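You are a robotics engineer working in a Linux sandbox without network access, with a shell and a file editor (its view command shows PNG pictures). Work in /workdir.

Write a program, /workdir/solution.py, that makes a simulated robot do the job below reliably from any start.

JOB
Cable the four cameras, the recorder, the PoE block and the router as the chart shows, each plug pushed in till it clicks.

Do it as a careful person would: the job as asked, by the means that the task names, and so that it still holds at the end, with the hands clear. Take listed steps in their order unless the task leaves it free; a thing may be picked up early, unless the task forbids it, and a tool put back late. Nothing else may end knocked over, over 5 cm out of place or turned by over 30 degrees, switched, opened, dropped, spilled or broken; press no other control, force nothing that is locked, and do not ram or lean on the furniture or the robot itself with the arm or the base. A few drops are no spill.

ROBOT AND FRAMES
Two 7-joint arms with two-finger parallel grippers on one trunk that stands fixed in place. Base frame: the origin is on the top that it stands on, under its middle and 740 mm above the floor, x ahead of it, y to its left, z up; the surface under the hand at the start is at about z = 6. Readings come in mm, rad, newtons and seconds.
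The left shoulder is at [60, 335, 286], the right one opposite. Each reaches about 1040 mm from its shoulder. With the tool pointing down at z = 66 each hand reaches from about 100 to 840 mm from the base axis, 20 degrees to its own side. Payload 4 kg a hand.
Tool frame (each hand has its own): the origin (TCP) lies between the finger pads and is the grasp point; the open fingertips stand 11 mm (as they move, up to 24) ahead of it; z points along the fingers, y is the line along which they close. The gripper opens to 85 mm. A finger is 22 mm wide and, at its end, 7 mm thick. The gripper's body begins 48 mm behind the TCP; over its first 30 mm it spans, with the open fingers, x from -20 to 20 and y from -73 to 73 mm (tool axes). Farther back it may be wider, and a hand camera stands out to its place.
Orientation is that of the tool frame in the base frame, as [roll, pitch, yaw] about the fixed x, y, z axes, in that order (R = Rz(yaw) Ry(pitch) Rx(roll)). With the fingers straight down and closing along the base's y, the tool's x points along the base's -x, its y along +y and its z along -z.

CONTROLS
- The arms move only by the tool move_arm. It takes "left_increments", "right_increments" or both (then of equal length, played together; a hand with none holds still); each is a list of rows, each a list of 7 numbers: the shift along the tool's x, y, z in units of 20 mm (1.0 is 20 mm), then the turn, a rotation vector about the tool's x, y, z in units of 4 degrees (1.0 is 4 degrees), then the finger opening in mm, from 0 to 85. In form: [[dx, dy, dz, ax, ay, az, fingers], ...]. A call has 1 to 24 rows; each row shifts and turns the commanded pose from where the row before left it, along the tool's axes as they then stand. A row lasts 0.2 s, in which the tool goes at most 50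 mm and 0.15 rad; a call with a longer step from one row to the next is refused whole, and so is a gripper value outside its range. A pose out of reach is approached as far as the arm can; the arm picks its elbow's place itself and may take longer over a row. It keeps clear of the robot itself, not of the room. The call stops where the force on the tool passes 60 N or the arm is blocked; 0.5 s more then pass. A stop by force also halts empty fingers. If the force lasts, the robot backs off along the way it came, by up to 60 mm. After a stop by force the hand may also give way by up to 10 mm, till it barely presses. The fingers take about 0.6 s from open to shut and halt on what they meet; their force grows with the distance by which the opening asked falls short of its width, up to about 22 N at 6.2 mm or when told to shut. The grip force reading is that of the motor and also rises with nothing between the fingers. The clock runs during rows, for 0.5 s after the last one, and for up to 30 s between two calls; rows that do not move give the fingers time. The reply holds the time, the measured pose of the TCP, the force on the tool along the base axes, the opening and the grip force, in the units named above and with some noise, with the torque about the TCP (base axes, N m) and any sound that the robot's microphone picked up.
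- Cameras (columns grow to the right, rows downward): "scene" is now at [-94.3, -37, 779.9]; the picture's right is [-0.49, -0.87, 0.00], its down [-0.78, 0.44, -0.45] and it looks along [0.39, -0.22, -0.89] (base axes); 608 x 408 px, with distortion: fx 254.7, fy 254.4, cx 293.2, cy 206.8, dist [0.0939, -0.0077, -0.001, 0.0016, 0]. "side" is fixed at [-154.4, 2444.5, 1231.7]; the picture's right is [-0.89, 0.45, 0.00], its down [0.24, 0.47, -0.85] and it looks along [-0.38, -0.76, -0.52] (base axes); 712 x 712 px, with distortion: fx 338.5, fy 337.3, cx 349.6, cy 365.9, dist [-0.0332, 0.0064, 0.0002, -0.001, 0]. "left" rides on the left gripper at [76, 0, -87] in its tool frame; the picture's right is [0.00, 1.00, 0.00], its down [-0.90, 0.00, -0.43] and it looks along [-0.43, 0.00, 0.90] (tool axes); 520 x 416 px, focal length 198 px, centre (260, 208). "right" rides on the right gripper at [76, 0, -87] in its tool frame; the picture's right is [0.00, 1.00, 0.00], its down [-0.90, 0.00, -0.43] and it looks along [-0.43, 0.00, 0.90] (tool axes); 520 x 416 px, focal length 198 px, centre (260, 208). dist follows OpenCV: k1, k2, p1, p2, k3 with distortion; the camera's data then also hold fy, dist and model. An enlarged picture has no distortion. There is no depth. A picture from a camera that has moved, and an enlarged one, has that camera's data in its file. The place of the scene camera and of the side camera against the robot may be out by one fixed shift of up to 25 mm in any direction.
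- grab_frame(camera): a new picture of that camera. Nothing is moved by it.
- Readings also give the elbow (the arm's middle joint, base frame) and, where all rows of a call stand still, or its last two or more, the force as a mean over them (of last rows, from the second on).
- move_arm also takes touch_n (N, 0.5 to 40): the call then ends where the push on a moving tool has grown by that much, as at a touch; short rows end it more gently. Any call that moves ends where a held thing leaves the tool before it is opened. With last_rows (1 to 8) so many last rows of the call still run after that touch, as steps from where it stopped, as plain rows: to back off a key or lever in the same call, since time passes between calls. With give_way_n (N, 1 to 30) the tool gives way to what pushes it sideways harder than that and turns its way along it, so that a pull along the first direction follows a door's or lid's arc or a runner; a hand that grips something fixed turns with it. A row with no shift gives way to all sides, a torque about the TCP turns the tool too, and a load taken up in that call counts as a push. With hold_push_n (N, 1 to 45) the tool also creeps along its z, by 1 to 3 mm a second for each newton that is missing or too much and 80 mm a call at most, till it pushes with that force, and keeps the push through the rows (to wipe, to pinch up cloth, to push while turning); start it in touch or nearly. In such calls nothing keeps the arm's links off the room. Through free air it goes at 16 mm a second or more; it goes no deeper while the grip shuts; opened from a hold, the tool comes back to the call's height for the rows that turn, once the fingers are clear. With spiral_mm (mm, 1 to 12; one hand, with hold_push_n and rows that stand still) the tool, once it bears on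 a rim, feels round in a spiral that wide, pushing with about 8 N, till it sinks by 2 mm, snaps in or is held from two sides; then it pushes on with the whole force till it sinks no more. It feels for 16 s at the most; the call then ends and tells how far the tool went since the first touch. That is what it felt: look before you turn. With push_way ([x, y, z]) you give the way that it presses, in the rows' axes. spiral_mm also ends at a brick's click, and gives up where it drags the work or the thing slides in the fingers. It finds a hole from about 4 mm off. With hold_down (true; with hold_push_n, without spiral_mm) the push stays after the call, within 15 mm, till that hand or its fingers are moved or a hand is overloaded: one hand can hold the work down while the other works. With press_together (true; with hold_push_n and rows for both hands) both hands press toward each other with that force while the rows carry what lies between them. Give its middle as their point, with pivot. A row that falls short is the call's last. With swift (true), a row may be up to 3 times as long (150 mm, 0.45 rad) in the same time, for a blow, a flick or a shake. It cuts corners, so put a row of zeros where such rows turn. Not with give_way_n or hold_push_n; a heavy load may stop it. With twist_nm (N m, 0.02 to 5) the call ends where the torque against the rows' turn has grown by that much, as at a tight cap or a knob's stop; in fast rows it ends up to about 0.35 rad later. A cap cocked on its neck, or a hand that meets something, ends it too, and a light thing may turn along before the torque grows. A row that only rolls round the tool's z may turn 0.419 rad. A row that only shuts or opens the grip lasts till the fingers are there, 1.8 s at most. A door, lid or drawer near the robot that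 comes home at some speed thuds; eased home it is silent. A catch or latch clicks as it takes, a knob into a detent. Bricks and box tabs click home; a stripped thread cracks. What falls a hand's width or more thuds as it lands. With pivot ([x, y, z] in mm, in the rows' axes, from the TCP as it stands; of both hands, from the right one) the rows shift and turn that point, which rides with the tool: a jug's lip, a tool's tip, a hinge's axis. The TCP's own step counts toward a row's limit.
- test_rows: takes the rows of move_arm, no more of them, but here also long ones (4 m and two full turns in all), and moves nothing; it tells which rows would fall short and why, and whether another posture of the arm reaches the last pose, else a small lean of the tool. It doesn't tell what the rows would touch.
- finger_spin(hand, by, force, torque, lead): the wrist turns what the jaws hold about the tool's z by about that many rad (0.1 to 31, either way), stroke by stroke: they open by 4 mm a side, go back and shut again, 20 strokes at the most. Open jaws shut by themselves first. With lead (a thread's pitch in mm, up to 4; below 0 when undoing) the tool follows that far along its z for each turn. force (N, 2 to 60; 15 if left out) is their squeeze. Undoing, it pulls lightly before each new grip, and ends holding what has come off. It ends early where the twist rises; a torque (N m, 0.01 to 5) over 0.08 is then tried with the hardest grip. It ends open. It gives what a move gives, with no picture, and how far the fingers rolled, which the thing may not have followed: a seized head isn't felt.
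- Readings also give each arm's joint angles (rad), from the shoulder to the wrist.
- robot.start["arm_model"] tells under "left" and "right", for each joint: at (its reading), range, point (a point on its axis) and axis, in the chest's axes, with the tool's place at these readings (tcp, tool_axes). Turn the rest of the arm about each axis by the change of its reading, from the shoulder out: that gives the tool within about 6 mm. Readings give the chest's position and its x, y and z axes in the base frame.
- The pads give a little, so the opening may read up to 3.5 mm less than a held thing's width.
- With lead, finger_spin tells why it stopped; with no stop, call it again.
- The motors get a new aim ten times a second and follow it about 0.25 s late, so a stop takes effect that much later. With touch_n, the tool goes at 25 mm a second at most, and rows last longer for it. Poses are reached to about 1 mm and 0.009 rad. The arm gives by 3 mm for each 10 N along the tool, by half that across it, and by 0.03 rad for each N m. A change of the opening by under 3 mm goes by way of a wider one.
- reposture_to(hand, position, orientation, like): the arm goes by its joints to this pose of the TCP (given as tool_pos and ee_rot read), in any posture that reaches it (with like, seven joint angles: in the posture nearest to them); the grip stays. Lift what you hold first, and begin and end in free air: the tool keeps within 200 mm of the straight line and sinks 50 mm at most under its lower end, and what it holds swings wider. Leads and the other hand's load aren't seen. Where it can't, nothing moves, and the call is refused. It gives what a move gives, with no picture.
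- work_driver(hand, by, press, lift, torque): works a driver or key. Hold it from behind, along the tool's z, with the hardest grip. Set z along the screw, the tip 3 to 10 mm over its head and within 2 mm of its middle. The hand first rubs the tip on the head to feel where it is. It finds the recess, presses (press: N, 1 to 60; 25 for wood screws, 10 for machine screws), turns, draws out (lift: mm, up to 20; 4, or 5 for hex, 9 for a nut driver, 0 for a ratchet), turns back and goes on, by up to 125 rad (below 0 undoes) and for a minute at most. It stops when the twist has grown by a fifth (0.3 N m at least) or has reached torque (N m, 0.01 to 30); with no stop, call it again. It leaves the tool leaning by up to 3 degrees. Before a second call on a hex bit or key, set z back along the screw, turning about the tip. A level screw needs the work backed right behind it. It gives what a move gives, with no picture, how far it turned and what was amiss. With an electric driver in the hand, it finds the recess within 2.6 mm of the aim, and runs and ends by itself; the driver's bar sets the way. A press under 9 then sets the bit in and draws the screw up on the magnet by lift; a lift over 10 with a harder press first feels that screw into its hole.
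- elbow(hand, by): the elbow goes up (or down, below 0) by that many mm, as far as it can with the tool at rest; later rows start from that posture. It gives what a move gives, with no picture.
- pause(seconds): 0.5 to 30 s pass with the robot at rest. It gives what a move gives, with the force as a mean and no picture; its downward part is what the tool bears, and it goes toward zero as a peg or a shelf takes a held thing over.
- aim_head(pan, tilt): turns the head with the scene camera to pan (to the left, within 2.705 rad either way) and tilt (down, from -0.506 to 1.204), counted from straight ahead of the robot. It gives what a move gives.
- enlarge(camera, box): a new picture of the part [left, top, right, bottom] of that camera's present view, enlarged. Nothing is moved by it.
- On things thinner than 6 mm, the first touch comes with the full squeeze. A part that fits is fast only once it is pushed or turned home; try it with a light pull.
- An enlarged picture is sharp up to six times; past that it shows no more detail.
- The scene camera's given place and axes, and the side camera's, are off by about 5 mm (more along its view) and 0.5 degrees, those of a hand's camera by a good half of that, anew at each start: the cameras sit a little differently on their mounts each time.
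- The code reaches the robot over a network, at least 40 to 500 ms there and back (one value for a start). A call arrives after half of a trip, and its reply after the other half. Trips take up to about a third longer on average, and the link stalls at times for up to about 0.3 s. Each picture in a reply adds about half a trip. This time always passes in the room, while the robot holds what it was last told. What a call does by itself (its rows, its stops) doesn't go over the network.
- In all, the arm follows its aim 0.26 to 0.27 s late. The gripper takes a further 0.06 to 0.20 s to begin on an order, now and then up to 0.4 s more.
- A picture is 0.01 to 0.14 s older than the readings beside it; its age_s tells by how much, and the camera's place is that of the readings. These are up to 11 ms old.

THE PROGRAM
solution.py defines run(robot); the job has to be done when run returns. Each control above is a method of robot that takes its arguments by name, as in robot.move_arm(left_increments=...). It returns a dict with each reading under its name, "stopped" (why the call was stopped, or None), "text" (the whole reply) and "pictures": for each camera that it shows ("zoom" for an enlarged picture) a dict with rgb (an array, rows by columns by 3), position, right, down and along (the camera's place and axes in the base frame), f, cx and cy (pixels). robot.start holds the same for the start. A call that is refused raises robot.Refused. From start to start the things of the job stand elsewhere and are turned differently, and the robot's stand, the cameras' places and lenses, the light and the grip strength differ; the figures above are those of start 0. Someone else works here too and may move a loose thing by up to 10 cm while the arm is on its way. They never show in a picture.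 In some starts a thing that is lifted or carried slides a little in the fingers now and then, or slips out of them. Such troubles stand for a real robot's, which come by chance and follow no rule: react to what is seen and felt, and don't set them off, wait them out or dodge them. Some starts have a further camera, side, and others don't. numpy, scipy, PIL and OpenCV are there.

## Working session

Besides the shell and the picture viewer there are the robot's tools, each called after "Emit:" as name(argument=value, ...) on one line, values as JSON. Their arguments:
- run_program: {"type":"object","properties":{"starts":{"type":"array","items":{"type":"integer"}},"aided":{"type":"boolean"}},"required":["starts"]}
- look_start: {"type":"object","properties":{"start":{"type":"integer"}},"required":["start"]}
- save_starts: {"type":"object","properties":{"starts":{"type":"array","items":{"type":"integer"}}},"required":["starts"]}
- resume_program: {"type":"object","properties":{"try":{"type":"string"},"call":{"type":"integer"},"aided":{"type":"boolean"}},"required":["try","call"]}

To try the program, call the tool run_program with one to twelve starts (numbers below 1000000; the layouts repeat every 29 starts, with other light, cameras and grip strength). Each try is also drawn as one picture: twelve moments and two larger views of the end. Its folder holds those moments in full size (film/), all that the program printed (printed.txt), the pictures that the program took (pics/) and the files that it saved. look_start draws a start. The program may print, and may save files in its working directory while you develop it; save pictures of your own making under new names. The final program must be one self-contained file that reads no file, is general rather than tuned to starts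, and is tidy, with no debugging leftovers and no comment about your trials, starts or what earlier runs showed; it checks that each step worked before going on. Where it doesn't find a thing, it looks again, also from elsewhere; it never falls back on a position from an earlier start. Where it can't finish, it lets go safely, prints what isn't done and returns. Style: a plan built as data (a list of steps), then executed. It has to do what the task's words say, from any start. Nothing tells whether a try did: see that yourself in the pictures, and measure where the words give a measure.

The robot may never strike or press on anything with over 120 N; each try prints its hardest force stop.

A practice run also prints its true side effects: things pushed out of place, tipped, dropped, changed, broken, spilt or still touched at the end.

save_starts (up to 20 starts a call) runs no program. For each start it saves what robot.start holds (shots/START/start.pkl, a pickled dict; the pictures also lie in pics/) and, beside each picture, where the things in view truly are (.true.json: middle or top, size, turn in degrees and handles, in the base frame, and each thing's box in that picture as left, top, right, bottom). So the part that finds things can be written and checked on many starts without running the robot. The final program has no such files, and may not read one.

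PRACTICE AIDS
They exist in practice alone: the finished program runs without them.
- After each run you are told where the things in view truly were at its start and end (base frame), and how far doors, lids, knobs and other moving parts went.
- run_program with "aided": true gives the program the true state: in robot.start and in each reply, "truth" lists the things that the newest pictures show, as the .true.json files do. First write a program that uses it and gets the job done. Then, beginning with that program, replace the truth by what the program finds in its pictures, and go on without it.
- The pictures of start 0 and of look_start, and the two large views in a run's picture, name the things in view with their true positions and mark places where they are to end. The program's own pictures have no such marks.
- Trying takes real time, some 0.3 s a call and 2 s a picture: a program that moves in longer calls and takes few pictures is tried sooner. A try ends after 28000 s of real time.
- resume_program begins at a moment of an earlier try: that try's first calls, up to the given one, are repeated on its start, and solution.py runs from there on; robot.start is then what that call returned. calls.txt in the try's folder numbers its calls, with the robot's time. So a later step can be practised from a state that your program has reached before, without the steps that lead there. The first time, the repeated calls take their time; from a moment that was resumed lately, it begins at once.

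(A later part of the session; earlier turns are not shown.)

```bash
cd /workdir; sed -n 1,420p src/g_job.py
```

```text
# ---------------------------------------------------------------- the robot at its bench

# The chart: each lead's colour and its two ports, the left one first.
CHART = {'white': ('camera A', 'recorder PoE 1'),
         'orange': ('camera C', 'recorder PoE 3'),
         'red': ('camera B', 'recorder PoE 2'),
         'black': ('recorder LAN', 'router 1'),
         'pink': ('PoE block 1', 'camera D'),
         'purple': ('router 2', 'PoE block uplink')}

SURVEY_X = -130                             # how far before the row the leads lie as a rule
TILES = [(SURVEY_X, y) for y in (-430, -160, 110)]   # three views along the row show the whole bench
LOOSE = 17.5                                # an opening at which a held socket can swivel in the fingers
STANDBY = Pose.at((-150, -30, 75), dip=20)  # where a plug waits while its socket is being taken hold of


def socket_place(name, y):
    """Where a socket lies at that y along the row, as far forward as its cable reaches."""
    return np.array([FEET - np.sqrt(CABLE ** 2 - (y - SOCKETS[name]) ** 2), y, SOCKET_AXIS])


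def place_of(port):
    return socket_place(port, (87 + SOCKETS[port]) / 2) if port in SOCKETS else np.array(PORTS[port], float)


class Cell:
    """The robot, what it last reported, and which ports have their plugs."""

    def __init__(self, robot):
        self.robot, self.reply, self.row, self.clicks, self.seated = robot, robot.start, None, 0, set()
        LOG[:] = [self]  #dev
        self.left, self.right = Arm(self, 'left'), Arm(self, 'right')
        self.left.other, self.right.other = self.right, self.left
        self.sockets = {name: Socket(self, name) for name in SOCKETS}

    def call(self, control, **arguments):
        if self.reply['time'] > CAP: note('CAP'); raise SystemExit  #dev
        try:
            reply = getattr(self.robot, control)(**arguments)
        except self.robot.Refused as refusal:
            note('   refused', str(refusal)[:200])  #dev
            raise Trouble(f'the robot refused {control}') from refusal
        self.n = getattr(self, "n", 0) + 1  #dev
        if control != 'enlarge': pickle.dump((self.n, control, arguments, {k: v for k, v in reply.items() if k not in ('pictures', 'truth', 'text', 'arm_model')}), open('trace.pkl', 'ab'))  #dev
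        if control != 'enlarge':
            self.reply = reply
        if reply.get('heard') not in (None, 'snap'): note('   HEARD', reply.get('heard'))  #dev
        self.clicks += 'snap' in str(reply.get('heard'))
        return reply

    def port(self, name):
        return self.row * Pose(place_of(name))

    def arms_for(self, y):
        """Both arms, the one that suits that y better first."""
        return sorted((self.left, self.right), key=lambda arm: arm.side * (100 - y) + 100 * arm.parked)

    def learn(self):
        """Finds the row of devices, and learns how each hand's camera sits."""
        arms = self.left, self.right
        for heading in (0, 25, -25):
            if all(arm.row is None for arm in arms):
                self.row = find_row([arm.look(arm.pose([0, 0, 200]), 2000) for arm in arms])
            note('row', self.row)  #dev
            try:
                for arm in arms:
                    if arm.row is None:
                        arm.other.park()
                        arm.learn_camera()
                return
            except Trouble as trouble:
                note('TROUBLE', trouble)  #dev
                for arm in arms:
                    arm.travel(arm.pose.at_height(350), hand_at((450, 200 * arm.side - 50, 350), heading))
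        raise Trouble('the recorder was not found')

    def survey(self, spot):
        """Looks down on the bench about that spot before the row."""
        middle = self.row([*np.clip(spot, (-220, -480), (SURVEY_X, 200)), 0])
        arm = self.arms_for(middle[1])[0]
        arm.other.park()
        arm.travel(arm.pose.at_height(max(arm.pose.p[2], 150)), hand_at(middle + (45, 0, 290)), opening=85)
        view = arm.look(middle, 500)
        keep(view, 'survey')  #dev
        return Scene(view, self.row, middle[:2] - (190, 250), middle[:2] + (190, 250), 1.0)

    def free(self, arm):
        """Puts down what a hand holds, a plug well before the ports, and lifts the hand clear."""
        with suppress(Trouble):
            if arm.load is not None:
                ahead = self.row.inverse()(arm.pose(arm.load.p))[0] + 60
                if arm.reading('opening') < 17 and ahead > 1:
                    arm.nudge(arm.pose.moved(x=-ahead), force=6)
                put_down(arm, 5.5)
        with suppress(Trouble):
            if arm.load is not None or arm.pose.p[2] < 70:
                arm.grip(min(85, max(arm.opening, arm.reading('opening') + 9)))
                arm.load = None
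            if arm.pose.p[2] < 140:
                rise(arm)

    def attempt(self, action, *arguments):
        """Tells whether the action worked; if it didn't, the hands let go safely."""
        try:
            action(*arguments)
            return True
        except Trouble as trouble:
            note('TROUBLE', trouble)  #dev
        except Exception: import traceback; note('TROUBLE CRASH', traceback.format_exc()[-600:])  #dev
        self.free(self.right)
        self.free(self.left)
        for arm in (self.left, self.right, self.left):
            if gap_between(self.left.body(), self.right.body()) < 30:
                with suppress(Trouble):
                    arm.park()
        return False


# ---------------------------------------------------------------- the two kinds of port

def plug_in(cell, arm, colour, name):
    """Pushes the held plug into a device's port."""
    def sight():
        port = arm.row * Pose(PORTS[name])
        arm.move(tip_to(arm, Port(port), -10))
        seen, score = OPENING.fit([see_held(arm, colour)], port, (0, 2.5, 2.5, 0, 0, 0), (1.0, 0.6))
        note('opening', port.inverse() * seen, score)  #dev
        return Port(seen if score > 0.4 else port)

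    push_in(arm, sight, 4)
    cell.seated.add(name)
    let_go(arm)


class Socket:
    """A bullet camera's loose socket, which the left hand handles."""

    def __init__(self, cell, name):
        self.cell, self.name, self.holder = cell, name, cell.left
        self.caught = False   # whether a cable is known to hold it back

    def find(self):
        """A view of the socket, its pose, and the other socket's if that shows."""
        arm, row = self.holder, self.cell.row
        for x, y, heading in ((95, 90, 0), (60, 130, -25), (60, 60, 25)):
            arm.travel(arm.pose.at_height(max(arm.pose.p[2], 190)), hand_at(row([x, y, 190]), heading), opening=85)
            view = arm.look(row([80, 90, 20]), 300)
            keep(view, 'sockets')  #dev
            sockets = find_sockets(view, row)
            if self.name in sockets:
                return view, sockets.pop(self.name), next(iter(sockets.values()), None)
        raise Trouble(f'the socket of {self.name} was not found')

    def place(self, y):
        return self.cell.row * Pose(socket_place(self.name, y))

    def route(self, socket, lean):
        """The hand's way to the socket, and with that to where it is held."""
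        hand, place = socket * socket_hold(lean), self.place(87)
        return [hand.ahead(z=-140), hand.ahead(z=-50), hand, hand.moved(z=30), place.moved(z=30) * socket_hold(lean),
                place * socket_hold(lean), place * socket_hold(HOLDER_LEAN + 6)]

    def lean_for(self, socket):
        """A lean at which the hand has room to take the socket, or None."""
        to_row = self.cell.row.inverse()
        if room_at(to_row(socket([(x, y, 15) for x in (3, 25) for y in (-27, 27)]))).min() < 1:
            return None
        leans = (20, 28, 10) if to_row(socket.p)[0] > 125 else (10, 0, 20)
        return next((lean for lean in leans if self.holder.can(self.route(socket, lean))), None)

    def slide(self, socket):
        """Slides the socket, under the shut fingers' tips, forward and away from the devices beside it."""
        arm, (x, y, _) = self.holder, self.cell.row.inverse()(socket.p)
        lean = 25 * (x > 100)
        top = tips_at(socket(LABEL + 2 * X) + lean / 3 * X, lean, 0)
        way = self.cell.row.R @ np.clip((max(10, min(x - 15, 70)) - x, 87 + np.clip(87 - y, -12, 12) - y, 0), -45, 45)
        arm.travel(top.ahead(z=-110), top.ahead(z=-40), then=[top, top.moved(*way)], opening=0)
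        arm.nudge(top.moved(z=12), force=4)
        arm.nudge(top.moved(z=-4), force=3, mm=2.5)
        note('SLIDE', x, y, way, arm.pose.p - top.p)  #dev
        arm.move(arm.aim.moved(*way), mm=3, hold_push_n=4, push_way=(-top.R[2]).tolist())
        note('slid', arm.pose.p - top.p, arm.reading('contact_force'))  #dev
        arm.nudge(arm.pose.ahead(z=-40), force=8)

    def make_room(self):
        """Finds the socket, sliding it till the hand can take it; gives what find does, and the hand's lean."""
        for _ in range(4):
            view, socket, other = self.find()
            lean = self.lean_for(socket)
            if lean is not None:
                return view, socket, other, lean
            self.slide(socket)
        raise Trouble(f'the hand has no room at the socket of {self.name}')

    def grip(self, socket, other, lean, rolled):
        """A grip from above or, where the other socket lies close by, by sliding in between the two."""
        def crowding(x, opening):
            if other is None:
                return 0
            body = np.abs(socket.inverse()(other(grid((0, 30), (-10, 11)))) - (14 + x) * X)
            return ((body[:, 0] < 13) & (body[:, 1] < opening / 2 + 11)).sum() / 8

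        hold, wide = socket_hold(lean), 35 if rolled else 28
        entries = [Entry(crowding(0, wide), wide)]
        for x, opening in ((26, 22), (38, 14), (-27, 14)):
            way = [hold.moved(x), hold.moved(x / 2)]
            if (room_at(self.cell.row.inverse()((socket * way[0])(HAND_BALLS[:, :3]))) - HAND_BALLS[:, 3]).min() > -3:
                entries.append(Entry(2 + (x < 0) + crowding(x, opening), opening, way))
        return Grip(hold, 23 if rolled else 21, 3, sorted(entries, key=lambda entry: entry.cost)[:3])

    def take(self, view, socket, other, lean, shut):
        """Grips the socket after a closer look; gives its pose."""
        arm, route = self.holder, self.route(socket, lean)
        arm.travel(route[0], then=route[1:], opening=34)
        if not arm.nudge(route[1], force=5):
            raise Trouble(f'the way to the socket of {self.name} is blocked')
        views = [view, arm.look(socket(LABEL), 90)]
        keep(views[1], 'socket')  #dev
        socket, score = SOCKET.fit(views, socket, (6, 4, 8, 40, 15, 10), (1.5, 0.8), 480)
        note('socket near', self.cell.row.inverse() * socket, score, 'lean', lean)  #dev
        if score < 0.4:
            raise Trouble(f'the socket of {self.name} is no longer where it was seen')
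        rolled = abs(socket.angles[2]) > 12   # a twisted cable may stand it on an edge
        socket = socket.level().at_height(socket.p[2] if socket.p[2] > SOCKET_AXIS + 2 + 5 * rolled else SOCKET_AXIS)
        take(arm, socket, self.grip(socket, other, lean, rolled), shut)
        arm.load = Pose(arm.load.p * (1, 0, 1), socket_hold(lean).R.T)
        return socket

    def draw_to(self, goal, force):
        """Draws the held socket to the goal, giving its cable slack where that catches; tells whether it got there."""
        for _ in range(3):
            if self.holder.nudge(goal * self.holder.load.inverse(), force=force):
                return True
            self.holder.nudge(self.holder.pose.moved(x=20), force=10)
        return False

    def check_caught(self):
        """A socket that lies right behind the other one has that one's cable in its opening."""
        self.holder.other.park()
        _, socket, other = self.find()
        self.caught = other is not None and np.linalg.norm(other(45 * X) - socket.p) < 25

    def pull_free(self):
        """Works the held socket off a cable that is caught in its opening."""
        y = 87 + 0.65 * (SOCKETS[self.name] - 87)
        up = self.draw_to(self.cell.row * Pose.at((82, y, 88), dip=20), force=17)
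        keep(self.holder.look(self.holder.pose.p, 200), 'raised')  #dev
        self.caught = not self.draw_to(self.place(y).at_height(35), force=17)
        note('PULLED', up, not self.caught)  #dev
        keep(self.holder.look(self.holder.pose.p, 200), 'parted')  #dev

    def set_down(self, scene, colour, other):
        """Lays the held socket flat on the bench, clear of the other one and of the leads."""
        def crowding(y):
            place = self.place(y)
            cost = scene.covered(place, (-45, 30), (-17, 18), but=colour) / 10 + abs(y - place_of(self.name)[1]) / 10
            if other is not None:
                taken = other(grid((-45 if self.cell.seated & SOCKETS.keys() else 0, 50), (0, 1)))
                cost += 2 * max(0, 34 - cdist(place(grid((-20, 30), (0, 1))), taken).min())
            return cost + max(0, abs(y - 87) - 18) / 3

        arm, choices = self.holder, list(range(57, 118, 6))
        while choices:
            y = min(choices, key=crowding)
            choices = [later for later in choices if abs(later - y) > 15]
            if not self.draw_to(self.place(y).moved(z=30), force=7):
                self.caught = True
                raise Trouble(f'the cable of {self.name} is caught')
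            height = put_down(arm, SOCKET_AXIS)
            note('landed', self.cell.row.inverse() * arm.pose * arm.load, arm.reading('contact_force'))  #dev
            if height < SOCKET_AXIS + 3:
                arm.nudge(arm.aim.moved(y=np.clip(y, 69, 105) - y), force=6, mm=5)
                arm.move(arm.aim.moved(x=5 * (arm.reading('contact_force')[0] > 2.2)), mm=5)
                return
            arm.nudge(arm.aim.moved(z=25), force=8)
        raise Trouble(f'the socket of {self.name} found no flat place')

    def hold(self, scene, colour):
        """Holds the socket on the bench, facing forward, with the hand leaning out of the plug's way."""
        arm = self.holder
        view, socket, other, lean = self.make_room()
        socket = self.take(view, socket, other, lean, shut=0 if self.caught else LOOSE)
        carry(arm, [socket.moved(z=32)])
        if self.caught:
            self.pull_free()
        self.set_down(scene, colour, other)
        if arm.opening != LOOSE:
            arm.move(arm.aim.moved(x=4), mm=5)
            arm.grip(LOOSE)
        socket = arm.aim * arm.load
        leans = np.linspace(lean_of(arm.load), HOLDER_LEAN, 7)[1:]
        if not arm.nudge(*(socket * socket_hold(lean) for lean in leans), force=12, mm=12):
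            raise Trouble(f'the hand could not lean over the socket of {self.name}')
        self.flatten((socket.at_height(SOCKET_AXIS) * socket_hold(HOLDER_LEAN)).p[2] - 3.7)
        note('pressed', socket.inverse() * arm.pose * socket_hold(HOLDER_LEAN).inverse(), arm.reading('contact_force'))  #dev
        arm.load = arm.pose.inverse() * socket.at_height(SOCKET_AXIS)
        arm.grip(0)
        self.see()

    def flatten(self, height):
        """Presses the socket, which has tipped with the hand, flat on the bench; the hand sinks to that height meanwhile."""
        for _ in range(11):
            self.holder.move(self.holder.aim.moved(z=-1.5), mm=1, rest=3)
            note('   press', self.holder.pose.p[2], self.holder.reading('contact_force'))  #dev
            force = self.holder.reading('contact_force')[2]
            if force > (8 if self.holder.pose.p[2] < height else 19):
                break
        self.holder.move(self.holder.aim.moved(z=max(1.5, (force - 5) / 3)), mm=1, rest=3)

    def see(self):
        """Measures how the socket lies in the holder's fingers; gives the view."""
        holder = self.holder
        expected = (holder.pose * holder.load).level().at_height(SOCKET_AXIS)
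        view = holder.look(expected([-5, 0, 5]), 85)
        keep(view, 'holder', load=(holder.load.p, holder.load.R))  #dev
        socket, score = SOCKET.fit([view], expected, (9, 2, 0, 0, 0, 4), (1.5, 0.7))
        socket, share = SOCKET.refine([view], socket, socket, (3, 3, 0.01, 0.01, 0.01, 2))
        front = (socket.inverse() * holder.pose)([11, 0, fingertips(21)])[0]
        note('socket held', expected.inverse() * socket, score, share, 'front', front)  #dev
        if score < 0.4 or front < -2.5 or not 18.5 < holder.reading('opening') < 23.5:
            raise Trouble(f'the socket of {self.name} does not sit well in the fingers')
        holder.load = holder.pose.inverse() * socket
        return view

    def sight(self, arm, colour):
        """The socket's port by the plug hand's readings: the holder sees how far it is, the plug hand how high."""
        holder = self.holder
        arm.move(tip_to(arm, Port(holder.pose * holder.load), -9))
        behind, above = see_held(arm, colour), self.see()
        plug, latch = arm.pose * arm.load, with_latch(Pattern(), 1.0)
        seen, score = latch.fit([above], plug, (6, 4, 0, 0, 0, 0), (1.2, 0.6))
        seen, share = latch.refine([above], seen, seen, (3, 3, 0.01, 0.01, 0.01, 0.5))
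        note('plug from holder', plug.inverse() * seen, score, share)  #dev
        port = (holder.pose * holder.load).moved(*(plug(TIP * X) - seen(TIP * X)) * (score > 0.3))
        seen, score = NOTCH.fit([behind], port.moved(z=2), (0, 2, 5, 0, 0, 0), (0.8, 0.5))
        note('notch', port.inverse() * seen, score)  #dev
        return Port(seen if score > 0.58 else port.moved(z=0.5), holder)

    def join(self, arm, colour, scene):
        """Pushes the plug that the arm holds into the socket, and lays the two where the other socket has room."""
        for tries_left in (3, 2, 1, 0):
            try:
                self.hold(scene, colour)
                socket = self.holder.pose * self.holder.load
                carry(arm, [socket.ahead(-TIP - 45, 0, 30), socket.ahead(-TIP - 10)])
                push_in(arm, lambda: self.sight(arm, colour), 2)
                break
            except Trouble as trouble:
                note('TROUBLE', trouble)  #dev
                if not tries_left or arm.load is None:
                    raise
            plug = arm.aim * arm.load
            if plug.p[2] < 60:
                carry(arm, [plug.ahead(-25), plug.ahead(-50).at_height(45), self.cell.row * STANDBY])
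            self.cell.free(self.holder)
            see_held(arm, colour)
        self.cell.seated.add(self.name)
        let_go(self.holder)
        rise(self.holder)
        self.holder.park()
        if not SOCKETS.keys() <= self.cell.seated:
            y = self.cell.row.inverse()(socket.p)[1]
            arm.nudge(arm.aim.moved(z=12), arm.aim.moved(x=4, y=(52 if y < 90 else 125) - y, z=12), force=7)
            put_down(arm, SOCKET_AXIS)
        let_go(arm)


# ---------------------------------------------------------------- a lead on its way

HANG = 320   # a lead that is held this high by one plug hangs clear of the bench
PORT_LEANS, RELAY_LEANS = (0, -10, 12), (0, -12, 15, -25, 28, -38)
PLUG_LINE = np.outer([-30, -18, -5, 8], X)

Trip = namedtuple('Trip', 'arm lean lookout way')
Pick = namedtuple('Pick', 'cost plug port kind trip')   # with no trip to its port, the plug is only laid elsewhere


def side_of(colour, port):
    """On which side of the plug for that port the other one lies: 1 for its left."""
    return -1 if port == CHART[colour][0] else 1


def rest_of(colour, port):
    """Where, in the row's frame, the other plug comes to rest while only that port has its plug."""
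    side = side_of(colour, port)
    return Pose.at(place_of(port) + (-52, 123 * side, 0), 20 * side).at_height(5)


def loop_of(colour):
    """Roughly where a lead lies once both its plugs are in."""
    left, right = (place_of(port)[1] for port in CHART[colour])
    around = np.linspace(0, np.pi, 60)
    depth = np.sqrt(180 ** 2 - (0.6 * (left - right)) ** 2)
    return np.column_stack([-depth * np.sqrt(np.abs(np.sin(around))), right + (left - right) * np.cos(around / 2) ** 2])


def within(point, colours):
    """Whether a point in the row's frame lies within the loop of one of those leads."""
    return any(cv2.pointPolygonTest(loop_of(colour).astype(np.float32), point[:2].tolist(), False) > 0 for colour in colours)


def laid(goal, aside):
    """A plug's way down to the goal from that far aside, on which its hanging lead falls into a U on that side."""
    return [goal.level().ahead(40, aside).at_height(250), goal]


def landing(goal, aside):
    """The points that the other plug passes over meanwhile."""
    side = np.sign(aside)
    first, last = (-43, aside + 72 * side, 0), (-22, side * max(113, abs(aside) + 79), 0)
    return goal.level()(np.linspace(first, last, 4)[:, None] + PLUG_LINE @ turn(Z, 20 * side).T).reshape(-1, 3)


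def toppled(goal, side):
    """The way down for a lead that is held by its cable: that hangs on its edge, and is led over to lie on that side."""
    return [goal.ahead(y=120 * side).at_height(230), goal.ahead(y=57 * side).at_height(110), goal]
```

```bash
cd /workdir; sed -n 421,800p src/g_job.py
```

```text
def swung(start, goal, swing):
    """A plug's way low over the bench, turning by swing, and down to the goal."""
    return [Pose.at(start.p + (goal.p - start.p) * u, start.heading + swing * u, goal.angles[1] * u).at_height(70)
            for u in np.linspace(0, 1, 2 + int(abs(swing) / 60))] + [goal]


def lookouts(plug, lean):
    """The hand's poses for a look down on a plug, the better one first."""
    return [hand_at(plug.level()([55, 0, 0]), plug.heading, min(lean, 0)).at_height(128), poised(plug, lean).at_height(128)]


def poised(plug, lean):
    """The hand's pose before it comes down on a plug, from which it sees that from behind."""
    return (plug.level() * plug_hold(lean)).moved(z=45)


class Lead:
    def __init__(self, cell, colour):
        self.cell, self.colour, self.ports = cell, colour, CHART[colour]
        self.home = np.array([SURVEY_X, np.mean([place_of(port)[1] for port in self.ports])])
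        self.last_seen = self.home   # the middle of the view that shows its loose plugs best
        self.tried = []

    @property
    def open_ports(self):
        return [port for port in self.ports if port not in self.cell.seated]

    @property
    def anchor(self):
        """The port that one end is in already, if any."""
        return next((self.cell.port(port) for port in self.ports if port in self.cell.seated), None)

    def other_port(self, port):
        return self.ports[port == self.ports[0]]

    def is_due(self, port):
        """A loose socket gets its plug last, for it couldn't hold the lead in place."""
        return port not in SOCKETS or self.anchor is not None

    # ------------------------------------------------------------ finding it

    def is_anchored_at(self, point):
        ports = [self.cell.port(port) for port in self.ports if port in self.cell.seated - SOCKETS.keys()]
        return any((np.abs(port.inverse()(point)[:2]) < (45, 9)).all() for port in ports)

    def loose_plugs(self, scene):
        """(score, pose) for the plugs that still lack their ports."""
        return [(score, plug) for score, plug in scene.plugs(self.colour)
                if score > 0.5 or not self.is_anchored_at(plug(BOOT * X))][:len(self.open_ports)]

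    def note_place(self, points):
        self.last_seen = np.minimum(self.cell.row.inverse()(points).mean(0)[:2] - (50, 0), (SURVEY_X, FAR))

    def look_for(self):
        """The scene about the lead's ports, the scene that shows the lead best, and its loose plugs in that."""
        def is_near(a, b, mm):
            return np.linalg.norm((a - b) * (1.5, 1)) < mm

        tiles = sorted(np.array(TILES), key=lambda spot: abs(spot[1] - self.last_seen[1]))
        spots, visited, sights = [self.home, self.last_seen, *tiles], [], []
        while spots and len(sights) < 6:
            spot = spots.pop(0)
            if any(is_near(spot, other, 90) for other in visited):
                continue
            scene = self.cell.survey(spot)
            plugs, points = self.loose_plugs(scene), scene.plan.points[scene.lead(self.colour)]
            note('plugs', self.colour, [(round(float(score), 2), self.cell.row.inverse() * plug) for score, plug in plugs])  #dev
            plain = [plug.p for score, plug in plugs if score > PLAIN]
            visited.append(spot)
            shown = len(points) > 600 or any(score > 0.53 for score, _ in plugs)
            sights.append(((shown, len(plain), len(points)), scene, plugs))
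            if shown:
                self.note_place(plain or points + 50 * X)
                if plain and is_near(self.last_seen, spot, 160 if len(plain) == len(self.open_ports) else 90):
                    break
                spots = [self.last_seen, *([] if plain else spots)]
        return sights[0][1], *max(sights, key=lambda sight: sight[0])[1:]

    def port_for(self, scene, plug, others):
        """The port for a plug, by the leg of the lead's U that it ends, and whether that is plain to see."""
        if self.anchor is not None:
            return self.open_ports[0], True
        offset = (plug.inverse()(others[0].p)[1] - others[0].inverse()(plug.p)[1]) / 4 if others else scene.offset(self.colour, plug)
        return self.ports[int(offset > 0)], abs(offset) > 15

    # ------------------------------------------------------------ choosing what to do

    def swing(self, plug, port):
        """How far the plug is to turn on its way, so that the lead ends without a loop."""
        heading = wrapped(plug.heading - self.cell.row.heading)
        if self.anchor is None:
            return -heading
        bent = 90 if plug.p[1] > self.anchor.p[1] else 270
        return (0 if port == self.ports[0] else 360) - (bent + wrapped(heading - bent))

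    def trip(self, plug, way, arms, leans):
        """How the plug can be picked up and taken along the way, or None."""
        hands = sorted(itertools.product(arms, leans), key=lambda hand: 20 * arms.index(hand[0]) + abs(hand[1]))
        for rank, (arm, lean) in itertools.product((0, 1), hands):
            lookout = lookouts(plug, lean)[rank]
            if arm.can([lookout, poised(plug, lean), *(pose * plug_hold(lean) for pose in (lying(plug), *way))]):
                return Trip(arm, lean, lookout, way)
        return None

    def lifted(self, plug, way_down):
        """A plug's way when its whole lead goes along; that is first drawn forward from under any lead that is in its ports."""
        spot, way = self.cell.row.inverse()(plug.p), []
        spans = [[place_of(port)[1] for port in ports] for ports in CHART.values() if self.cell.seated & set(ports)]
        if -230 < spot[0] < -30 and any(right - 30 < spot[1] < left + 30 for left, right in spans):
            plug = plug.level().moved(x=-25 - spot[0]).at_height(100)
            way = [plug]
        turned = Pose(plug.p, way_down[0].R).moved(x=min(0, way_down[0].p[0] - plug.p[0]))
        return [*way, *(pose.level().at_height(HANG) for pose in (plug, turned, way_down[0])), *way_down]

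    def best_landing(self, home, port):
        """How much room the other plug has when the lead is laid before that port, and from how far aside to lay it."""
        room, goal = home.room(but=self.colour), self.cell.port(port).ahead(-TIP - 20)
        return max((min(28, home.plan.value(room, landing(goal, aside)).min()) - abs(abs(aside) - 45) / 10, aside)
                   for aside in side_of(self.colour, port) * np.array([15, 30, 45, 60]))

    def trip_to(self, plug, port, aside):
        """How the plug can be taken from the bench to a stop before its port, and then into that; or None."""
        inside = self.cell.port(port).ahead(SEATED - TIP)
        stop = self.cell.row * STANDBY if port in SOCKETS else inside.ahead(-SEATED - 10)
        if self.anchor is None:
            way = [*self.lifted(plug, laid(stop.ahead(-10).at_height(45), aside)), stop, inside]
        else:
            way = [*swung(plug, stop, self.swing(plug, port)), inside]
        if port in SOCKETS:
            return self.trip(plug, way, [self.cell.right], [JOIN_LEAN])
        return self.trip(plug, way, self.cell.arms_for((plug.p[1] + inside.p[1]) / 2), PORT_LEANS)

    def is_trapped(self, plug):
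        """Whether a plug lies within the loop of a lead that is in its ports."""
        return within(self.cell.row.inverse()(plug.p), [colour for colour, ports in CHART.items() if self.cell.seated >= set(ports)])

    def picks(self, home, scene, plugs):
        """The ways to get hold of the lead, each with a cost."""
        trapped = any(self.is_trapped(plug) for _, plug in plugs)
        for score, plug in plugs:
            port, sure = self.port_for(scene, plug, [other for plain, other in plugs if other is not plug and plain > PLAIN])
            room, aside = self.best_landing(home, port)
            trip = self.trip_to(plug, port, aside) if sure and self.is_due(port) else None
            cost = 3 * (score < PLAIN) + min(6, boot_grip(scene, plug, self.colour, trip.lean if trip else 0).entries[0].cost)
            if trip is None:
                cost += 6
            elif self.anchor is None:
                cost += abs(trip.lean) / 20 + min(4, (28 - room) / 5) + 4 * (trapped and not self.is_trapped(plug))
            yield Pick(cost, plug, port, 'boot', trip)
            yield Pick(11 + 3 * (score < PLAIN), plug, port, 'cable', None)
        for end in scene.cable_ends(self.colour):
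            if self.anchor is None or np.linalg.norm(end.p - self.anchor.p) > 50:
                yield Pick(16, end, self.port_for(scene, end, [])[0], 'end', None)

    def choose(self, picks):
        """The cheapest pick, shunning what was tried in vain."""
        def cost(pick):
            return pick.cost + 4 * sum(np.linalg.norm(pick.plug.p - old.plug.p) < 15 and pick.kind == old.kind for old in self.tried)

        pick = min(picks, key=cost, default=None)
        if pick is None:
            raise Trouble(f'the {self.colour} lead was not found')
        note('pick', cost(pick), pick.port, self.cell.row.inverse() * pick.plug, pick.kind, pick.trip and (pick.trip.arm.name, pick.trip.lean))  #dev
        self.tried.append(pick)
        return pick

    # ------------------------------------------------------------ doing it

    def look_down(self, plug, trip):
        """The scene close around a plug."""
        arm = trip.arm
        arm.other.park()
        arm.travel(arm.pose.at_height(max(arm.pose.p[2], 150)), trip.lookout.at_height(150), trip.lookout, opening=28,
                   then=[poised(plug, trip.lean), *(pose * plug_hold(trip.lean) for pose in (lying(plug), *trip.way))])
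        middle = plug([-20, 0, 0])
        view = arm.look(middle, 210)
        keep(view, 'above_' + self.colour, guess=(plug.p, plug.R))  #dev
        return Scene(view, self.cell.row, middle[:2] - 85, middle[:2] + 85, 0.5)

    def inspect(self, scene, plug, trip):
        """Looks at a plug from behind as well; gives its pose, and whether its latch is up."""
        near = [pose for _, pose in scene.plugs(self.colour) if np.linalg.norm(pose.p - plug.p) < 25
                and abs(wrapped(pose.heading - plug.heading)) < 30]
        if not near:
            raise Trouble(f'the {self.colour} plug is no longer where it was seen')
        trip.arm.move(poised(near[0], trip.lean), rest=1)
        views = [scene.view, trip.arm.look(near[0].p, 90)]
        keep(views[1], 'behind_' + self.colour, guess=(near[0].p, near[0].R))  #dev
        pattern = plug_pattern(self.colour, 1.2)
        plug, score = pattern.fit(views, near[0].moved(z=3), (5, 4, 6, 15, 15, 8), (1.5, 0.7))
        plug, share = pattern.refine(views, plug, plug, (5, 5, 5, 10, 10, 10))
        latch = with_latch(Pattern(), 1.2).scores(views, plug, np.zeros((1, 6)), 0.7)[0]
        note('inspect', self.colour, self.cell.row.inverse() * plug, score, share, latch)  #dev
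        return (plug, True) if latch > 0.27 else (near[0], False)

    def advance(self):
        """Takes a loose plug into its port, or else lays it so that this can be done."""
        note('ADVANCE', self.colour, self.open_ports, 'call', getattr(self.cell, 'n', 0))  #dev
        home, wide, plugs = self.look_for()
        _, plug, port, kind, direct = self.choose(self.picks(home, wide, plugs))
        trip = direct or self.trip(plug, [], self.cell.arms_for(plug.p[1]), RELAY_LEANS)
        if trip is None:
            raise Trouble(f'no hand reaches the {self.colour} plug')
        scene, upside_down = self.look_down(plug, trip), kind == 'end'
        if kind == 'boot':
            plug, latch_up = self.inspect(scene, plug, trip)
            if not latch_up:
                kind, upside_down = 'cable', not scene.is_crossed(plug, self.colour, 0)
        if kind == 'boot' and direct:
            self.connect(trip, scene, plug, port, home)
        else:
            port = self.other_port(port) if upside_down and self.anchor is None else port
            grip_on = boot_grip if kind == 'boot' else cable_grip
            self.relay(wide, scene, plug, port, (grip_on(scene, plug, self.colour, lean) for lean in RELAY_LEANS))

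    def connect(self, trip, scene, plug, port, home):
        """Picks a plug up and pushes it into its port."""
        arm = trip.arm
        pick_up(arm, scene, plug, self.colour, boot_grip(scene, plug, self.colour, trip.lean))
        see_held(arm, self.colour)
        if port in SOCKETS and lean_of(arm.load) < JOIN_LEAN - 6:
            raise Trouble(f'the {self.colour} plug has turned in the fingers')
        carry(arm, trip.way[:-1], then=trip.way[-1:])
        self.last_seen = self.home
        if port in SOCKETS:
            self.cell.sockets[port].join(arm, self.colour, home)
        else:
            plug_in(self.cell, arm, self.colour, port)
        note('SEATED', self.colour, port)  #dev

    def relay(self, wide, scene, plug, port, grips):
        """Lays a plug at a clear place, as the one for that port."""
        start = lying(plug)
        hands = ((arm, grip) for grip in grips if grip for arm in self.cell.arms_for(start.p[1]))
        hands = list(itertools.islice(((arm, grip) for arm, grip in hands if arm.can([start * grip.hold])), 4))
        for spot, (arm, grip) in itertools.product(self.clear_spots(wide, plug, port), hands):
            over = spot.moved(z=20)
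            if self.anchor is not None:
                way = swung(start, over, wrapped(spot.heading - start.heading))
            else:
                side = side_of(self.colour, port)
                way = self.lifted(start, laid(over, 35 * side) if grip.width > 10 else toppled(over, side))
            route = [pose * grip.hold for pose in (start.moved(z=45), start, *way, spot)]
            if arm.can(route):
                break
        else:
            raise Trouble(f'the {self.colour} plug cannot be laid elsewhere')
        note('RELAY', arm.name, grip.width, lean_of(grip.hold.inverse()), 'to', self.cell.row.inverse() * spot, port)  #dev
        arm.other.park()
        arm.travel(arm.pose.at_height(max(arm.pose.p[2], 110)), route[0].at_height(110), route[0], then=route[1:])
        pick_up(arm, scene, plug, self.colour, grip)
        self.note_place([spot.p])
        carry(arm, way, then=[spot])
        put_down(arm, 5.5)
        let_go(arm)

    def clear_spots(self, scene, plug, port):
        """Poses at which the plug would lie free, the best for its way to the port first."""
        room, goal = scene.room(but=self.colour), self.cell.port(port).ahead(-75)
        if self.anchor is not None:
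            rest = self.cell.row * rest_of(self.colour, self.other_port(port))
            spots = [rest.ahead(x, y) for x in (0, -30, -60) for y in (0, -20, 20)]
            return sorted(spots, key=lambda spot: -min(28, scene.plan.value(room, spot(PLUG_LINE)).min()))
        points = scene.plan.points[::12, ::12].reshape(-1, 3)
        points = points[np.abs(self.cell.row.inverse()(points)[:, 0] + 105) < 60]
        lines = np.vstack([PLUG_LINE, PLUG_LINE + (-22, 114 * side_of(self.colour, port), 0)])
        spots, chosen = [], []
        for part in (1, 0.7, 0.4):
            facing = Pose.at((0, 0, 0), plug.heading + np.clip(self.swing(plug, port) * part, -130, 130))
            clear = scene.plan.value(room, points[:, None] + facing(lines)).min(1)
            worth = np.minimum(clear, 28) - np.linalg.norm(points - goal.p, axis=1) / 12 + 4 * part
            spots += [(value, facing.moved(*point)) for value, point in zip(worth, points)]
        for _, spot in sorted(spots, key=lambda entry: -entry[0]):
            if len(chosen) < 24 and all(np.linalg.norm(spot.p - other.p) + abs(wrapped(spot.heading - other.heading)) > 45
                                        for other in chosen):
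                chosen.append(spot)
        return chosen


# ---------------------------------------------------------------- the plan

Step = namedtuple('Step', 'action arguments')

# Pairs of leads of which the first is better plugged in before the second, and how much that counts.
RATHER_FIRST = {('orange', 'red'): 100, ('orange', 'white'): 4, ('red', 'white'): 4, ('black', 'pink'): 3}

# A loose lead in the row's frame: its left and right boot (None if hidden), its points, and how much of others lies on it.
Lie = namedtuple('Lie', 'boots points under')


def hindrance(lies, colour, earlier):
    """How hard a lead is to deal with when the earlier ones are plugged in and the rest still lie loose."""
    def crowding(point, things, reach):
        return 1 if point is None else np.clip((reach - cdist([point], np.vstack([[(FAR, FAR)], *things])).min()) / 16, 0, 1)

    later = set(CHART) - earlier - {colour}
    cost = sum(RATHER_FIRST.get((colour, other), 0) for other in earlier)
    if colour not in lies:
        return cost + len(later)
    loops, loose = [loop_of(other) for other in earlier], [lies[other].points for other in later if other in lies]
    boots = [5 * crowding(boot, loops + loose, 26) + 1.5 * (boot is not None and within(boot, earlier)) for boot in lies[colour].boots]
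    rests = [rest_of(colour, port)(-10 * X)[:2] for port in CHART[colour]]
    rests = [6 * crowding(rest, loops, 34) + 3 * crowding(rest, loose, 26) for rest in rests]
    cost += min(sum(lies[colour].under[other] for other in later) / 8, 5)
    if CHART[colour][0] not in SOCKETS:
        return cost + min(np.add(boots, rests))
    before_sockets = any(((points[:, 0] > -55) & (np.abs(points[:, 1] - 86) < 35)).any() for points in loose)
    return cost + min(boots[0] + 4, boots[1]) + rests[1] + 4 * before_sockets


class Job:
    def __init__(self, robot):
        self.cell = Cell(robot)
        self.leads = {colour: Lead(self.cell, colour) for colour in CHART}

    def see_leads(self):
        """How each lead lies, from the view that shows it best."""
        lies, ranks, to_row = {}, {}, self.cell.row.inverse()
        for spot in TILES:
            scene = self.cell.survey(spot)
            for colour, lead in self.leads.items():
                plugs = [plug for score, plug in scene.plugs(colour)[:2] if score > PLAIN]
                boots = {lead.port_for(scene, plug, [other for other in plugs if other is not plug])[0]: to_row(plug(BOOT * X))[:2]
                         for plug in plugs}
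                rank = len(boots), -sum(abs(y - spot[1]) for _, y in boots.values())
                if rank > ranks.get(colour, (0, 0)):
                    ranks[colour] = rank
                    lead.note_place([plug.p for plug in plugs])
                    lies[colour] = Lie([boots.get(port) for port in lead.ports],
                                       to_row(scene.plan.points[scene.lead(colour)])[::7, :2], scene.lying_on(colour))
        return lies

    def make_plan(self):
        """The steps: the leads in the order that hinders least, a look over the work, and what is left."""
        lies = self.see_leads()
        self.cell.attempt(self.cell.sockets['camera C'].check_caught)
        costs = {(colour, earlier): hindrance(lies, colour, earlier) for colour in CHART for count in range(len(CHART))
                 for earlier in map(frozenset, itertools.combinations(set(CHART) - {colour}, count))}
        order = min(itertools.permutations(CHART),
                    key=lambda order: sum(costs[colour, frozenset(order[:i])] for i, colour in enumerate(order)))
        note('PLAN', [(colour, round(float(costs[colour, frozenset(order[:i])]), 1)) for i, colour in enumerate(order)])  #dev
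        connecting = [Step(self.connect, (colour,)) for colour in order]
        checking = [Step(self.cell.attempt, (self.check, spot)) for spot in TILES]
        return [*connecting * 3, *checking, *connecting * 3]

    def connect(self, colour):
        """Works on a lead till it is in, or has failed twice."""
        lead, failures = self.leads[colour], 0
        for _ in range(5):
            if lead.open_ports and failures < 2:
                failures += not self.cell.attempt(lead.advance)

    def check(self, spot):
        """Takes back each port about that spot which is empty while a plug of its lead lies loose."""
        scene = self.cell.survey(spot)
        for colour, ports in CHART.items():
            empty = {port for port in ports if port in PORTS and scene.is_empty(self.cell.port(port), colour)}
            if empty & self.cell.seated: note('EMPTY', colour, empty)  #dev
            if empty & self.cell.seated and any(score > 0.5 for score, _ in scene.plugs(colour)):
                self.cell.seated -= empty


CAP = 1900  #dev
def run(robot):
    job = Job(robot)
    try:
        job.cell.learn()
        for step in job.make_plan():
            step.action(*step.arguments)
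    except Trouble as trouble:
        print(trouble)
    for arm in (job.cell.left, job.cell.right):
        job.cell.free(arm)
        with suppress(Trouble):
            arm.park()
    missing = [f'{colour} to {port}' for colour, lead in job.leads.items() for port in lead.open_ports]
    note('END', missing)  #dev
    print('not done: ' + ', '.join(missing) if missing else 'all plugs are in')
```

```bash
cd /workdir; cat dev/b.sh; dev/b.sh; cat dev/t_kin.py; cat dev/t_smoke.py; cat dev/t_socks.py; cat dev/s2.sh
```

```text
#!/bin/bash
cd /workdir; dev/build.sh src/e_scene.py src/f_holds.py src/g_job.py "$@" && python3 dev/lint.py
undefined set()
unused defs set()
unknown self/arm attrs set()
unused globals set()
exec(open('/workdir/dev/t_reach.py').read().split("if __name__")[0])
import collections
from multiprocessing import Pool
def one(k):
    j=mk(k); c=j.cell; R=c.robot; out=[]; t=time.time(); cnt=collections.Counter(); wall=[999]
    def nt(*a):
        w=a[0].strip(); cnt[w]+=1
        if w=='reposture' and a[3]: cnt['aloft']+=1
        if len(sys.argv)==2: print(*[np.round(x,2) if isinstance(x,(np.ndarray,float)) else x for x in a])
    globals()['note']=nt
    put=R.put
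    def put2(h,q):
        put(h,q)
        if h=='right': b=c.right.body(q)[:18]; wall[0]=min(wall[0],(c.row.inverse()(b[:,:3])[:,1]+640-46).min())
    R.put=put2
    def survey(spot):
        middle = c.row([*np.clip(spot, (-220, -480), (SURVEY_X, 200)), 0]); arm = c.arms_for(middle[1])[0]
        arm.other.park(); arm.travel(arm.pose.at_height(max(arm.pose.p[2], 150)), hand_at(middle + (45, 0, 290)), opening=85)
    def tr(tag,f,*a):
        try: f(*a); return True
        except Trouble as e: out.append(f'[{tag}: {e}]'); return False
    for s in TILES+[(-220,-430),(-220,-160),(-220,110)]: tr(f'survey{s}',survey,s)
    def do(lead,plug,port):
        survey(lead.home)
        trip=lead.trip_to(plug,port,45*side_of(lead.colour,port))
        if not trip:
            trip=lead.trip(plug,[],c.arms_for(plug.p[1]),RELAY_LEANS); out.append(f'{lead.colour[:3]}{"2" if lead.anchor else "1"}:'+(f'({trip.arm.name[0]}{trip.lean})' if trip else 'XX')); return
        arm=trip.arm
        if trip.lean not in(0,27) or trip.lookout.p[0]!=lookouts(plug,trip.lean)[0].p[0]: out.append(f'{lead.colour[:3]}:{arm.name[0]}{trip.lean}')
        arm.other.park()
        arm.travel(arm.pose.at_height(max(arm.pose.p[2], 150)), trip.lookout.at_height(150), trip.lookout, opening=28, then=[poised(plug, trip.lean), *(pose * plug_hold(trip.lean) for pose in (lying(plug), *trip.way))])
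        arm.move(poised(plug,trip.lean),plug*plug_hold(trip.lean)); arm.load=arm.pose.inverse()*plug
        carry(arm,[plug.moved(z=25)]); carry(arm,trip.way[:-1],then=trip.way[-1:])
        if port in SOCKETS:
            so=c.sockets[port]; s=c.row*Pose((100,87,8.6)); lean=so.lean_for(s); h=c.left
            h.travel(h.pose.at_height(max(h.pose.p[2], 190)), hand_at(c.row([95,90,190])))
            route=so.route(s,lean); h.travel(route[0],then=route[1:]); h.move(*route[1:-1],so.place(87)*socket_hold(HOLDER_LEAN))
            carry(arm,[so.place(87).ahead(-TIP-45,0,30),so.place(87).ahead(SEATED-TIP)]); h.move(h.aim.moved(z=145)); h.park()
        else: carry(arm,trip.way[-1:])
        arm.load=None; arm.move(arm.aim.moved(z=45))
    for col,lead in j.leads.items():
        ps=plugs_of(k,col)
        if not ps: continue
        for plug,port in zip(ps,lead.ports):
            if not lead.is_due(port): continue
            tr(col+'1',do,lead,plug,port)
            c.seated.add(port); tr(col+'2',do,lead,c.row*rest_of(col,port),lead.other_port(port)); c.seated.clear()
    return k,ROWS[k],' '.join(out),'| steer',cnt['steered'],'flip',cnt['reposture'],'aloft',cnt['aloft'],'wall',round(wall[0]),'robot s',round(R.r['time']),'cpu',round(time.time()-t)
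if __name__=='__main__':
    for r in Pool(2).imap(one,list(map(int,sys.argv[1:]))): print(*r,flush=True)
exec(open('/workdir/dev/t_reach.py').read().split("if __name__")[0])
import traceback,collections
from multiprocessing import Pool
def keep(*a,**k): pass
def one(a):
    run,k=a; fs=sorted(glob.glob(f'/workdir/runs/{run}_start{k}/*.pkl')); j=mk(k); c=j.cell; out=[]; cnt=collections.Counter(); t0=time.time()
    c.robot.r.update({h+'_contact_force':np.zeros(3) for h in('left','right')})
    def scene_of(f):
        v=load(f); m=v.tool.p*(1,1,0)-(45,0,0); c.row=v.row
        return Scene(v,v.row,m[:2]-(190,250),m[:2]+(190,250),1.0)
    sv=[f for f in fs if 'survey' in f]; it=iter(sv[:3]); c.survey=lambda spot: scene_of(next(it)); c.row=load(sv[0]).row
    notes=[]; globals()['note']=lambda *a: notes.append(a)
    j.make_plan(); out.append(str([n[1] for n in notes if n[0]=='PLAN'][0]))
    n=0
    for i,f in enumerate(fs):
        try:
            if 'above_' in f and 'survey' in fs[i-1] and n<7:
                n+=1; col=f.split('above_')[1][:-4]; lead=j.leads[col]; wide=scene_of(fs[i-1]); t=time.time()
                p=lead.choose(lead.picks(wide,wide,lead.loose_plugs(wide))); lead.tried=[]
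                v=load(f); plug=Pose(*v.d['guess']); m=plug([-20,0,0]); sc=Scene(v,c.row,m[:2]-85,m[:2]+85,.5)
                g=boot_grip(sc,plug,col,0); cg=cable_grip(sc,plug,col,0); sp=lead.clear_spots(wide,plug,p.port)
                out.append(f'{col[:3]}:{p.kind}{p.cost:.0f}{"T" if p.trip else ""}[{" ".join("%.1f/%d"%(e.cost,e.opening) for e in g.entries)}]{time.time()-t:.0f}s')
            if 'sockets' in f and cnt['s']<4:
                cnt['s']+=1; v=load(f); ss=find_sockets(v,c.row)
                for nme,s in ss.items():
                    so=c.sockets[nme]; other=next((o for q,o in ss.items() if q!=nme),None); lean=so.lean_for(s)
                    out.append(f'{nme[-1]}{lean}'+('' if lean is None else str([(round(float(e.cost),1),e.opening) for e in so.grip(s,other,lean,False).entries[:2]]).replace(' ','')))
        except Trouble as e: out.append(f'!{e}')
        except Exception: out.append(traceback.format_exc()[-700:]); break
    return k,' '.join(out),round(time.time()-t0)
for r in Pool(2).imap(one,[(sys.argv[1],int(k)) for k in sys.argv[2:]]): print(*r,flush=True)
exec(open('/workdir/dev/off.py').read())
def files(args): return [glob.glob(f'runs/{a.split(":")[0]}_start{a.split(":")[1]}/{int(a.split(":")[2]):03d}_*')[0] for a in args]
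if __name__=='__main__':
    ims=[]
    for a,f in zip(sys.argv[1:],files(sys.argv[1:])):
        v=load(f); ims.append(patch(v,v.row,(215,185,15),(0,-1,0),(-1,0,0),180,240,0.66,20,a))
    sheet(ims,6)
#!/bin/bash
dev/sm.sh "$@" | sed 's/RELAY \(.\)[a-z]* \([0-9]*\) [^;]*/R\1\2/g; s/PLAN \[\([^;]*\)\]/P \1/; s/ arm has no room for its way/-noroom/g; s/a cable was caught on its way/CAUGHT/g; s/ hand lost what it held/-lost/g; s/something lay in fingers way/inway/g; s/fingers did not shut on thing as they should/badshut/g; s/ hand did not get where it was sent/-notthere/g; s/ plug is no longer where it was seen/-gone/g; s/ plug does not sit well in fingers/-sitsbad/g; s/socket of camera //g; s/ plug cannot be laid elsewhere/-nolay/g; s/no hand reaches /noreach-/g' | python3 -c "
import sys,re
for l in sys.stdin:
    out=[];prev=None;n=0
    for e in l.rstrip().split(';'):
        k=re.sub(r'^\d+ ','',e)
        if k==prev and k[:1]!='+': n+=1; continue
        if n: out[-1]+=' x%d'%(n+1)
        n=0; prev=k; out.append(e)
    print(';'.join(out))"
```

```bash
cd /workdir; time timeout 560 python3 dev/t_smoke.py 028 0 4 13 17 2>&1 | cut -c1-900; ls runs | tail -50 | tr '\n' ' '
```

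```text
multiprocessing.pool.RemoteTraceback: 
"""
Traceback (most recent call last):
  File "/workdir/dev/t_smoke.py", line 11, in one
    sv=[f for f in fs if 'survey' in f]; it=iter(sv[:3]); c.survey=lambda spot: scene_of(next(it)); c.row=load(sv[0]).row
                                                                                                               ~~^^^
IndexError: list index out of range
"""

The above exception was the direct cause of the following exception:

Traceback (most recent call last):
  File "/workdir/dev/t_smoke.py", line 31, in <module>
    for r in Pool(2).imap(one,[(sys.argv[1],int(k)) for k in sys.argv[2:]]): print(*r,flush=True)
             ~~~~~~~~~~~~^^^^^^^^^^^^^^^^^^^^^^^^^^^^^^^^^^^^^^^^^^^^^^^^^^
IndexError: list index out of range
024_start2 024_start21 024_start27 024_start7 024_start9 025_start0 025_start13 025_start14 025_start17 025_start19 025_start2 025_start21 025_start23 025_start27 025_start4 025_start7 026_start0 026_start1 026_start10 026_start11 026_start14 026_start17 026_start23 026_start3 026_start4 026_start5 026_start6 026_start9 027_start6 028_start10 028_start13 028_start14 028_start17 028_start19 028_start2 028_start21 028_start27 028_start4 028_start5 028_start7 028_start9 029_start13 029_start14 029_start17 029_start23 029_start25 029_start26 029_start4 029_start6 029_start8 
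real	0m1.501s
user	0m1.135s
sys	0m0.324s
```

```bash
cd /workdir; python3 dev/t_socks.py 028:4:95 028:4:96 028:13:56 028:14:50 028:17:56 028:17:57 028:17:101 026:17:53 029:17:39 029:4:52 029:14:43; cat dev/off.py
```

```text
(726, 1632, 3)
import sys,pickle,glob,json,os
sys.path.insert(0,'/workdir')
import numpy as np
np.set_printoptions(precision=2,suppress=True,linewidth=170)
src=''.join(open(f'/workdir/src/{p}.py').read() for p in os.environ.get('PARTS','a_base b_pattern c_things c_plugs c_sockets d_arm').split())
exec(compile(src,'parts','exec'))
def note(*a): 
    if VERB[0]: print(*a)
VERB=[False]
def load(f,corr=None,opening=85,**k):
    d=pickle.load(open(f,'rb'))
    v=View(d['pic'],d.get('opening',opening),corr if corr is not None else Pose(*d['corr']),d.get('shift',np.zeros(3))); v.d=d; v.name=f
    if d.get('row') is not None: v.row=Pose(*d['row'])
    return v
from PIL import Image, ImageDraw
def cal_run(r,h,row):
    vs=[load(f'/workdir/runs/{r}/{h}_cal{i}.pkl',Pose()) for i in range(4)]
    px=[find_marks(v,row) for v in vs]
    def un(x): return Pose(x[:3],Rotation.from_rotvec(np.radians(x[3:6])).as_matrix()),Pose.at([*x[6:8],x[9]],x[8])
    def mis(x):
        c,P=un(x); out=[x[:3]/3,x[3:6]/.3,x[9:]/1.5]
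        for v,p in zip(vs,px):
            v.camera=v.given*c; out.append((v.project(P(RECORDER_MARKS))-p).ravel()/.15)
        return np.concatenate(out)
    return un(least_squares(mis,[0]*6+[*row.p[:2],0,0]).x)
def patch(v,frame,o,ex,ey,w,h,res,step=5,label=''):
    """ortho patch; o = local point at top-left, ex/ey unit local directions"""
    i,j=np.meshgrid(np.arange(int(w/res)),np.arange(int(h/res)))
    o,ex,ey=map(lambda a:np.array(a,float),(o,ex,ey))
    P=frame(o+i[...,None]*res*ex+j[...,None]*res*ey)
    I=Image.fromarray(v.sample(v.rgb,P)); d=ImageDraw.Draw(I)
    for t in np.arange(-1000,1000,1.0):
        u=(t-o@np.abs(ex))*ex.sum()/res
        if 0<=u<I.width:
            d.line([u,0,u,3 if t%step else 8],fill=(255,0,0))
            if t%step==0: d.text((u+2,8),'%g'%t,fill=(255,0,0))
        u=(t-o@np.abs(ey))*ey.sum()/res
        if 0<=u<I.height:
            d.line([0,u,3 if t%step else 8,u],fill=(255,0,0))
            if t%step==0: d.text((10,u-5),'%g'%t,fill=(255,0,0))
    d.text((30,I.height-12),label,fill=(0,255,0))
    return np.array(I)
def sheet(ims,cols,out='/workdir/v/a.png'):
    h=max(i.shape[0] for i in ims); w=max(i.shape[1] for i in ims)
    W=np.zeros((h*((len(ims)+cols-1)//cols),w*cols,3),np.uint8)
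    for j,i in enumerate(ims): W[j//cols*h:j//cols*h+i.shape[0],j%cols*w:j%cols*w+i.shape[1]]=i
    Image.fromarray(W).save(out); print(W.shape)
exec(compile(open('/workdir/src/e_scene.py').read(),'scene','exec'))
PAL={'white':(255,255,255),'black':(0,255,0),'red':(255,0,0),'orange':(255,160,0),'pink':(255,150,220),'purple':(120,0,255)}
def draw(sc,scale=1,label=''):
    im=sc.view.sample(sc.view.rgb,sc.plan.points); m=np.full_like(im,70); m[~sc.open]=30
    for c,k in sc.masks.items(): m[k]=PAL[c]
    o=np.hstack([im[::-1,::-1],m[::-1,::-1]]); I=Image.fromarray(cv2.resize(o,None,fx=scale,fy=scale,interpolation=cv2.INTER_AREA)); ImageDraw.Draw(I).text((2,2),label,fill=(255,255,0)); return np.array(I)
def whole(files,scale=1.0,label=''):
    vs=[load(f) for f in files]; row=vs[0].row
    pl=Plan(row.p[:2]+(-330,-650),row.p[:2]+(90,330),5,1/scale); out=np.zeros(pl.points.shape,np.uint8); best=np.full(pl.points.shape[:2],1e9)
    for v in vs:
        d=np.abs(pl.points[...,1]-v.camera.p[1])+1e6*~v.shows(pl.points); k=(d<best)&(d<1e6); out[k]=v.sample(v.rgb,pl.points)[k]; best[k]=d[k]
    I=Image.fromarray(out[::-1,::-1]); ImageDraw.Draw(I).text((2,2),label,fill=(255,255,0)); return np.array(I)
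```

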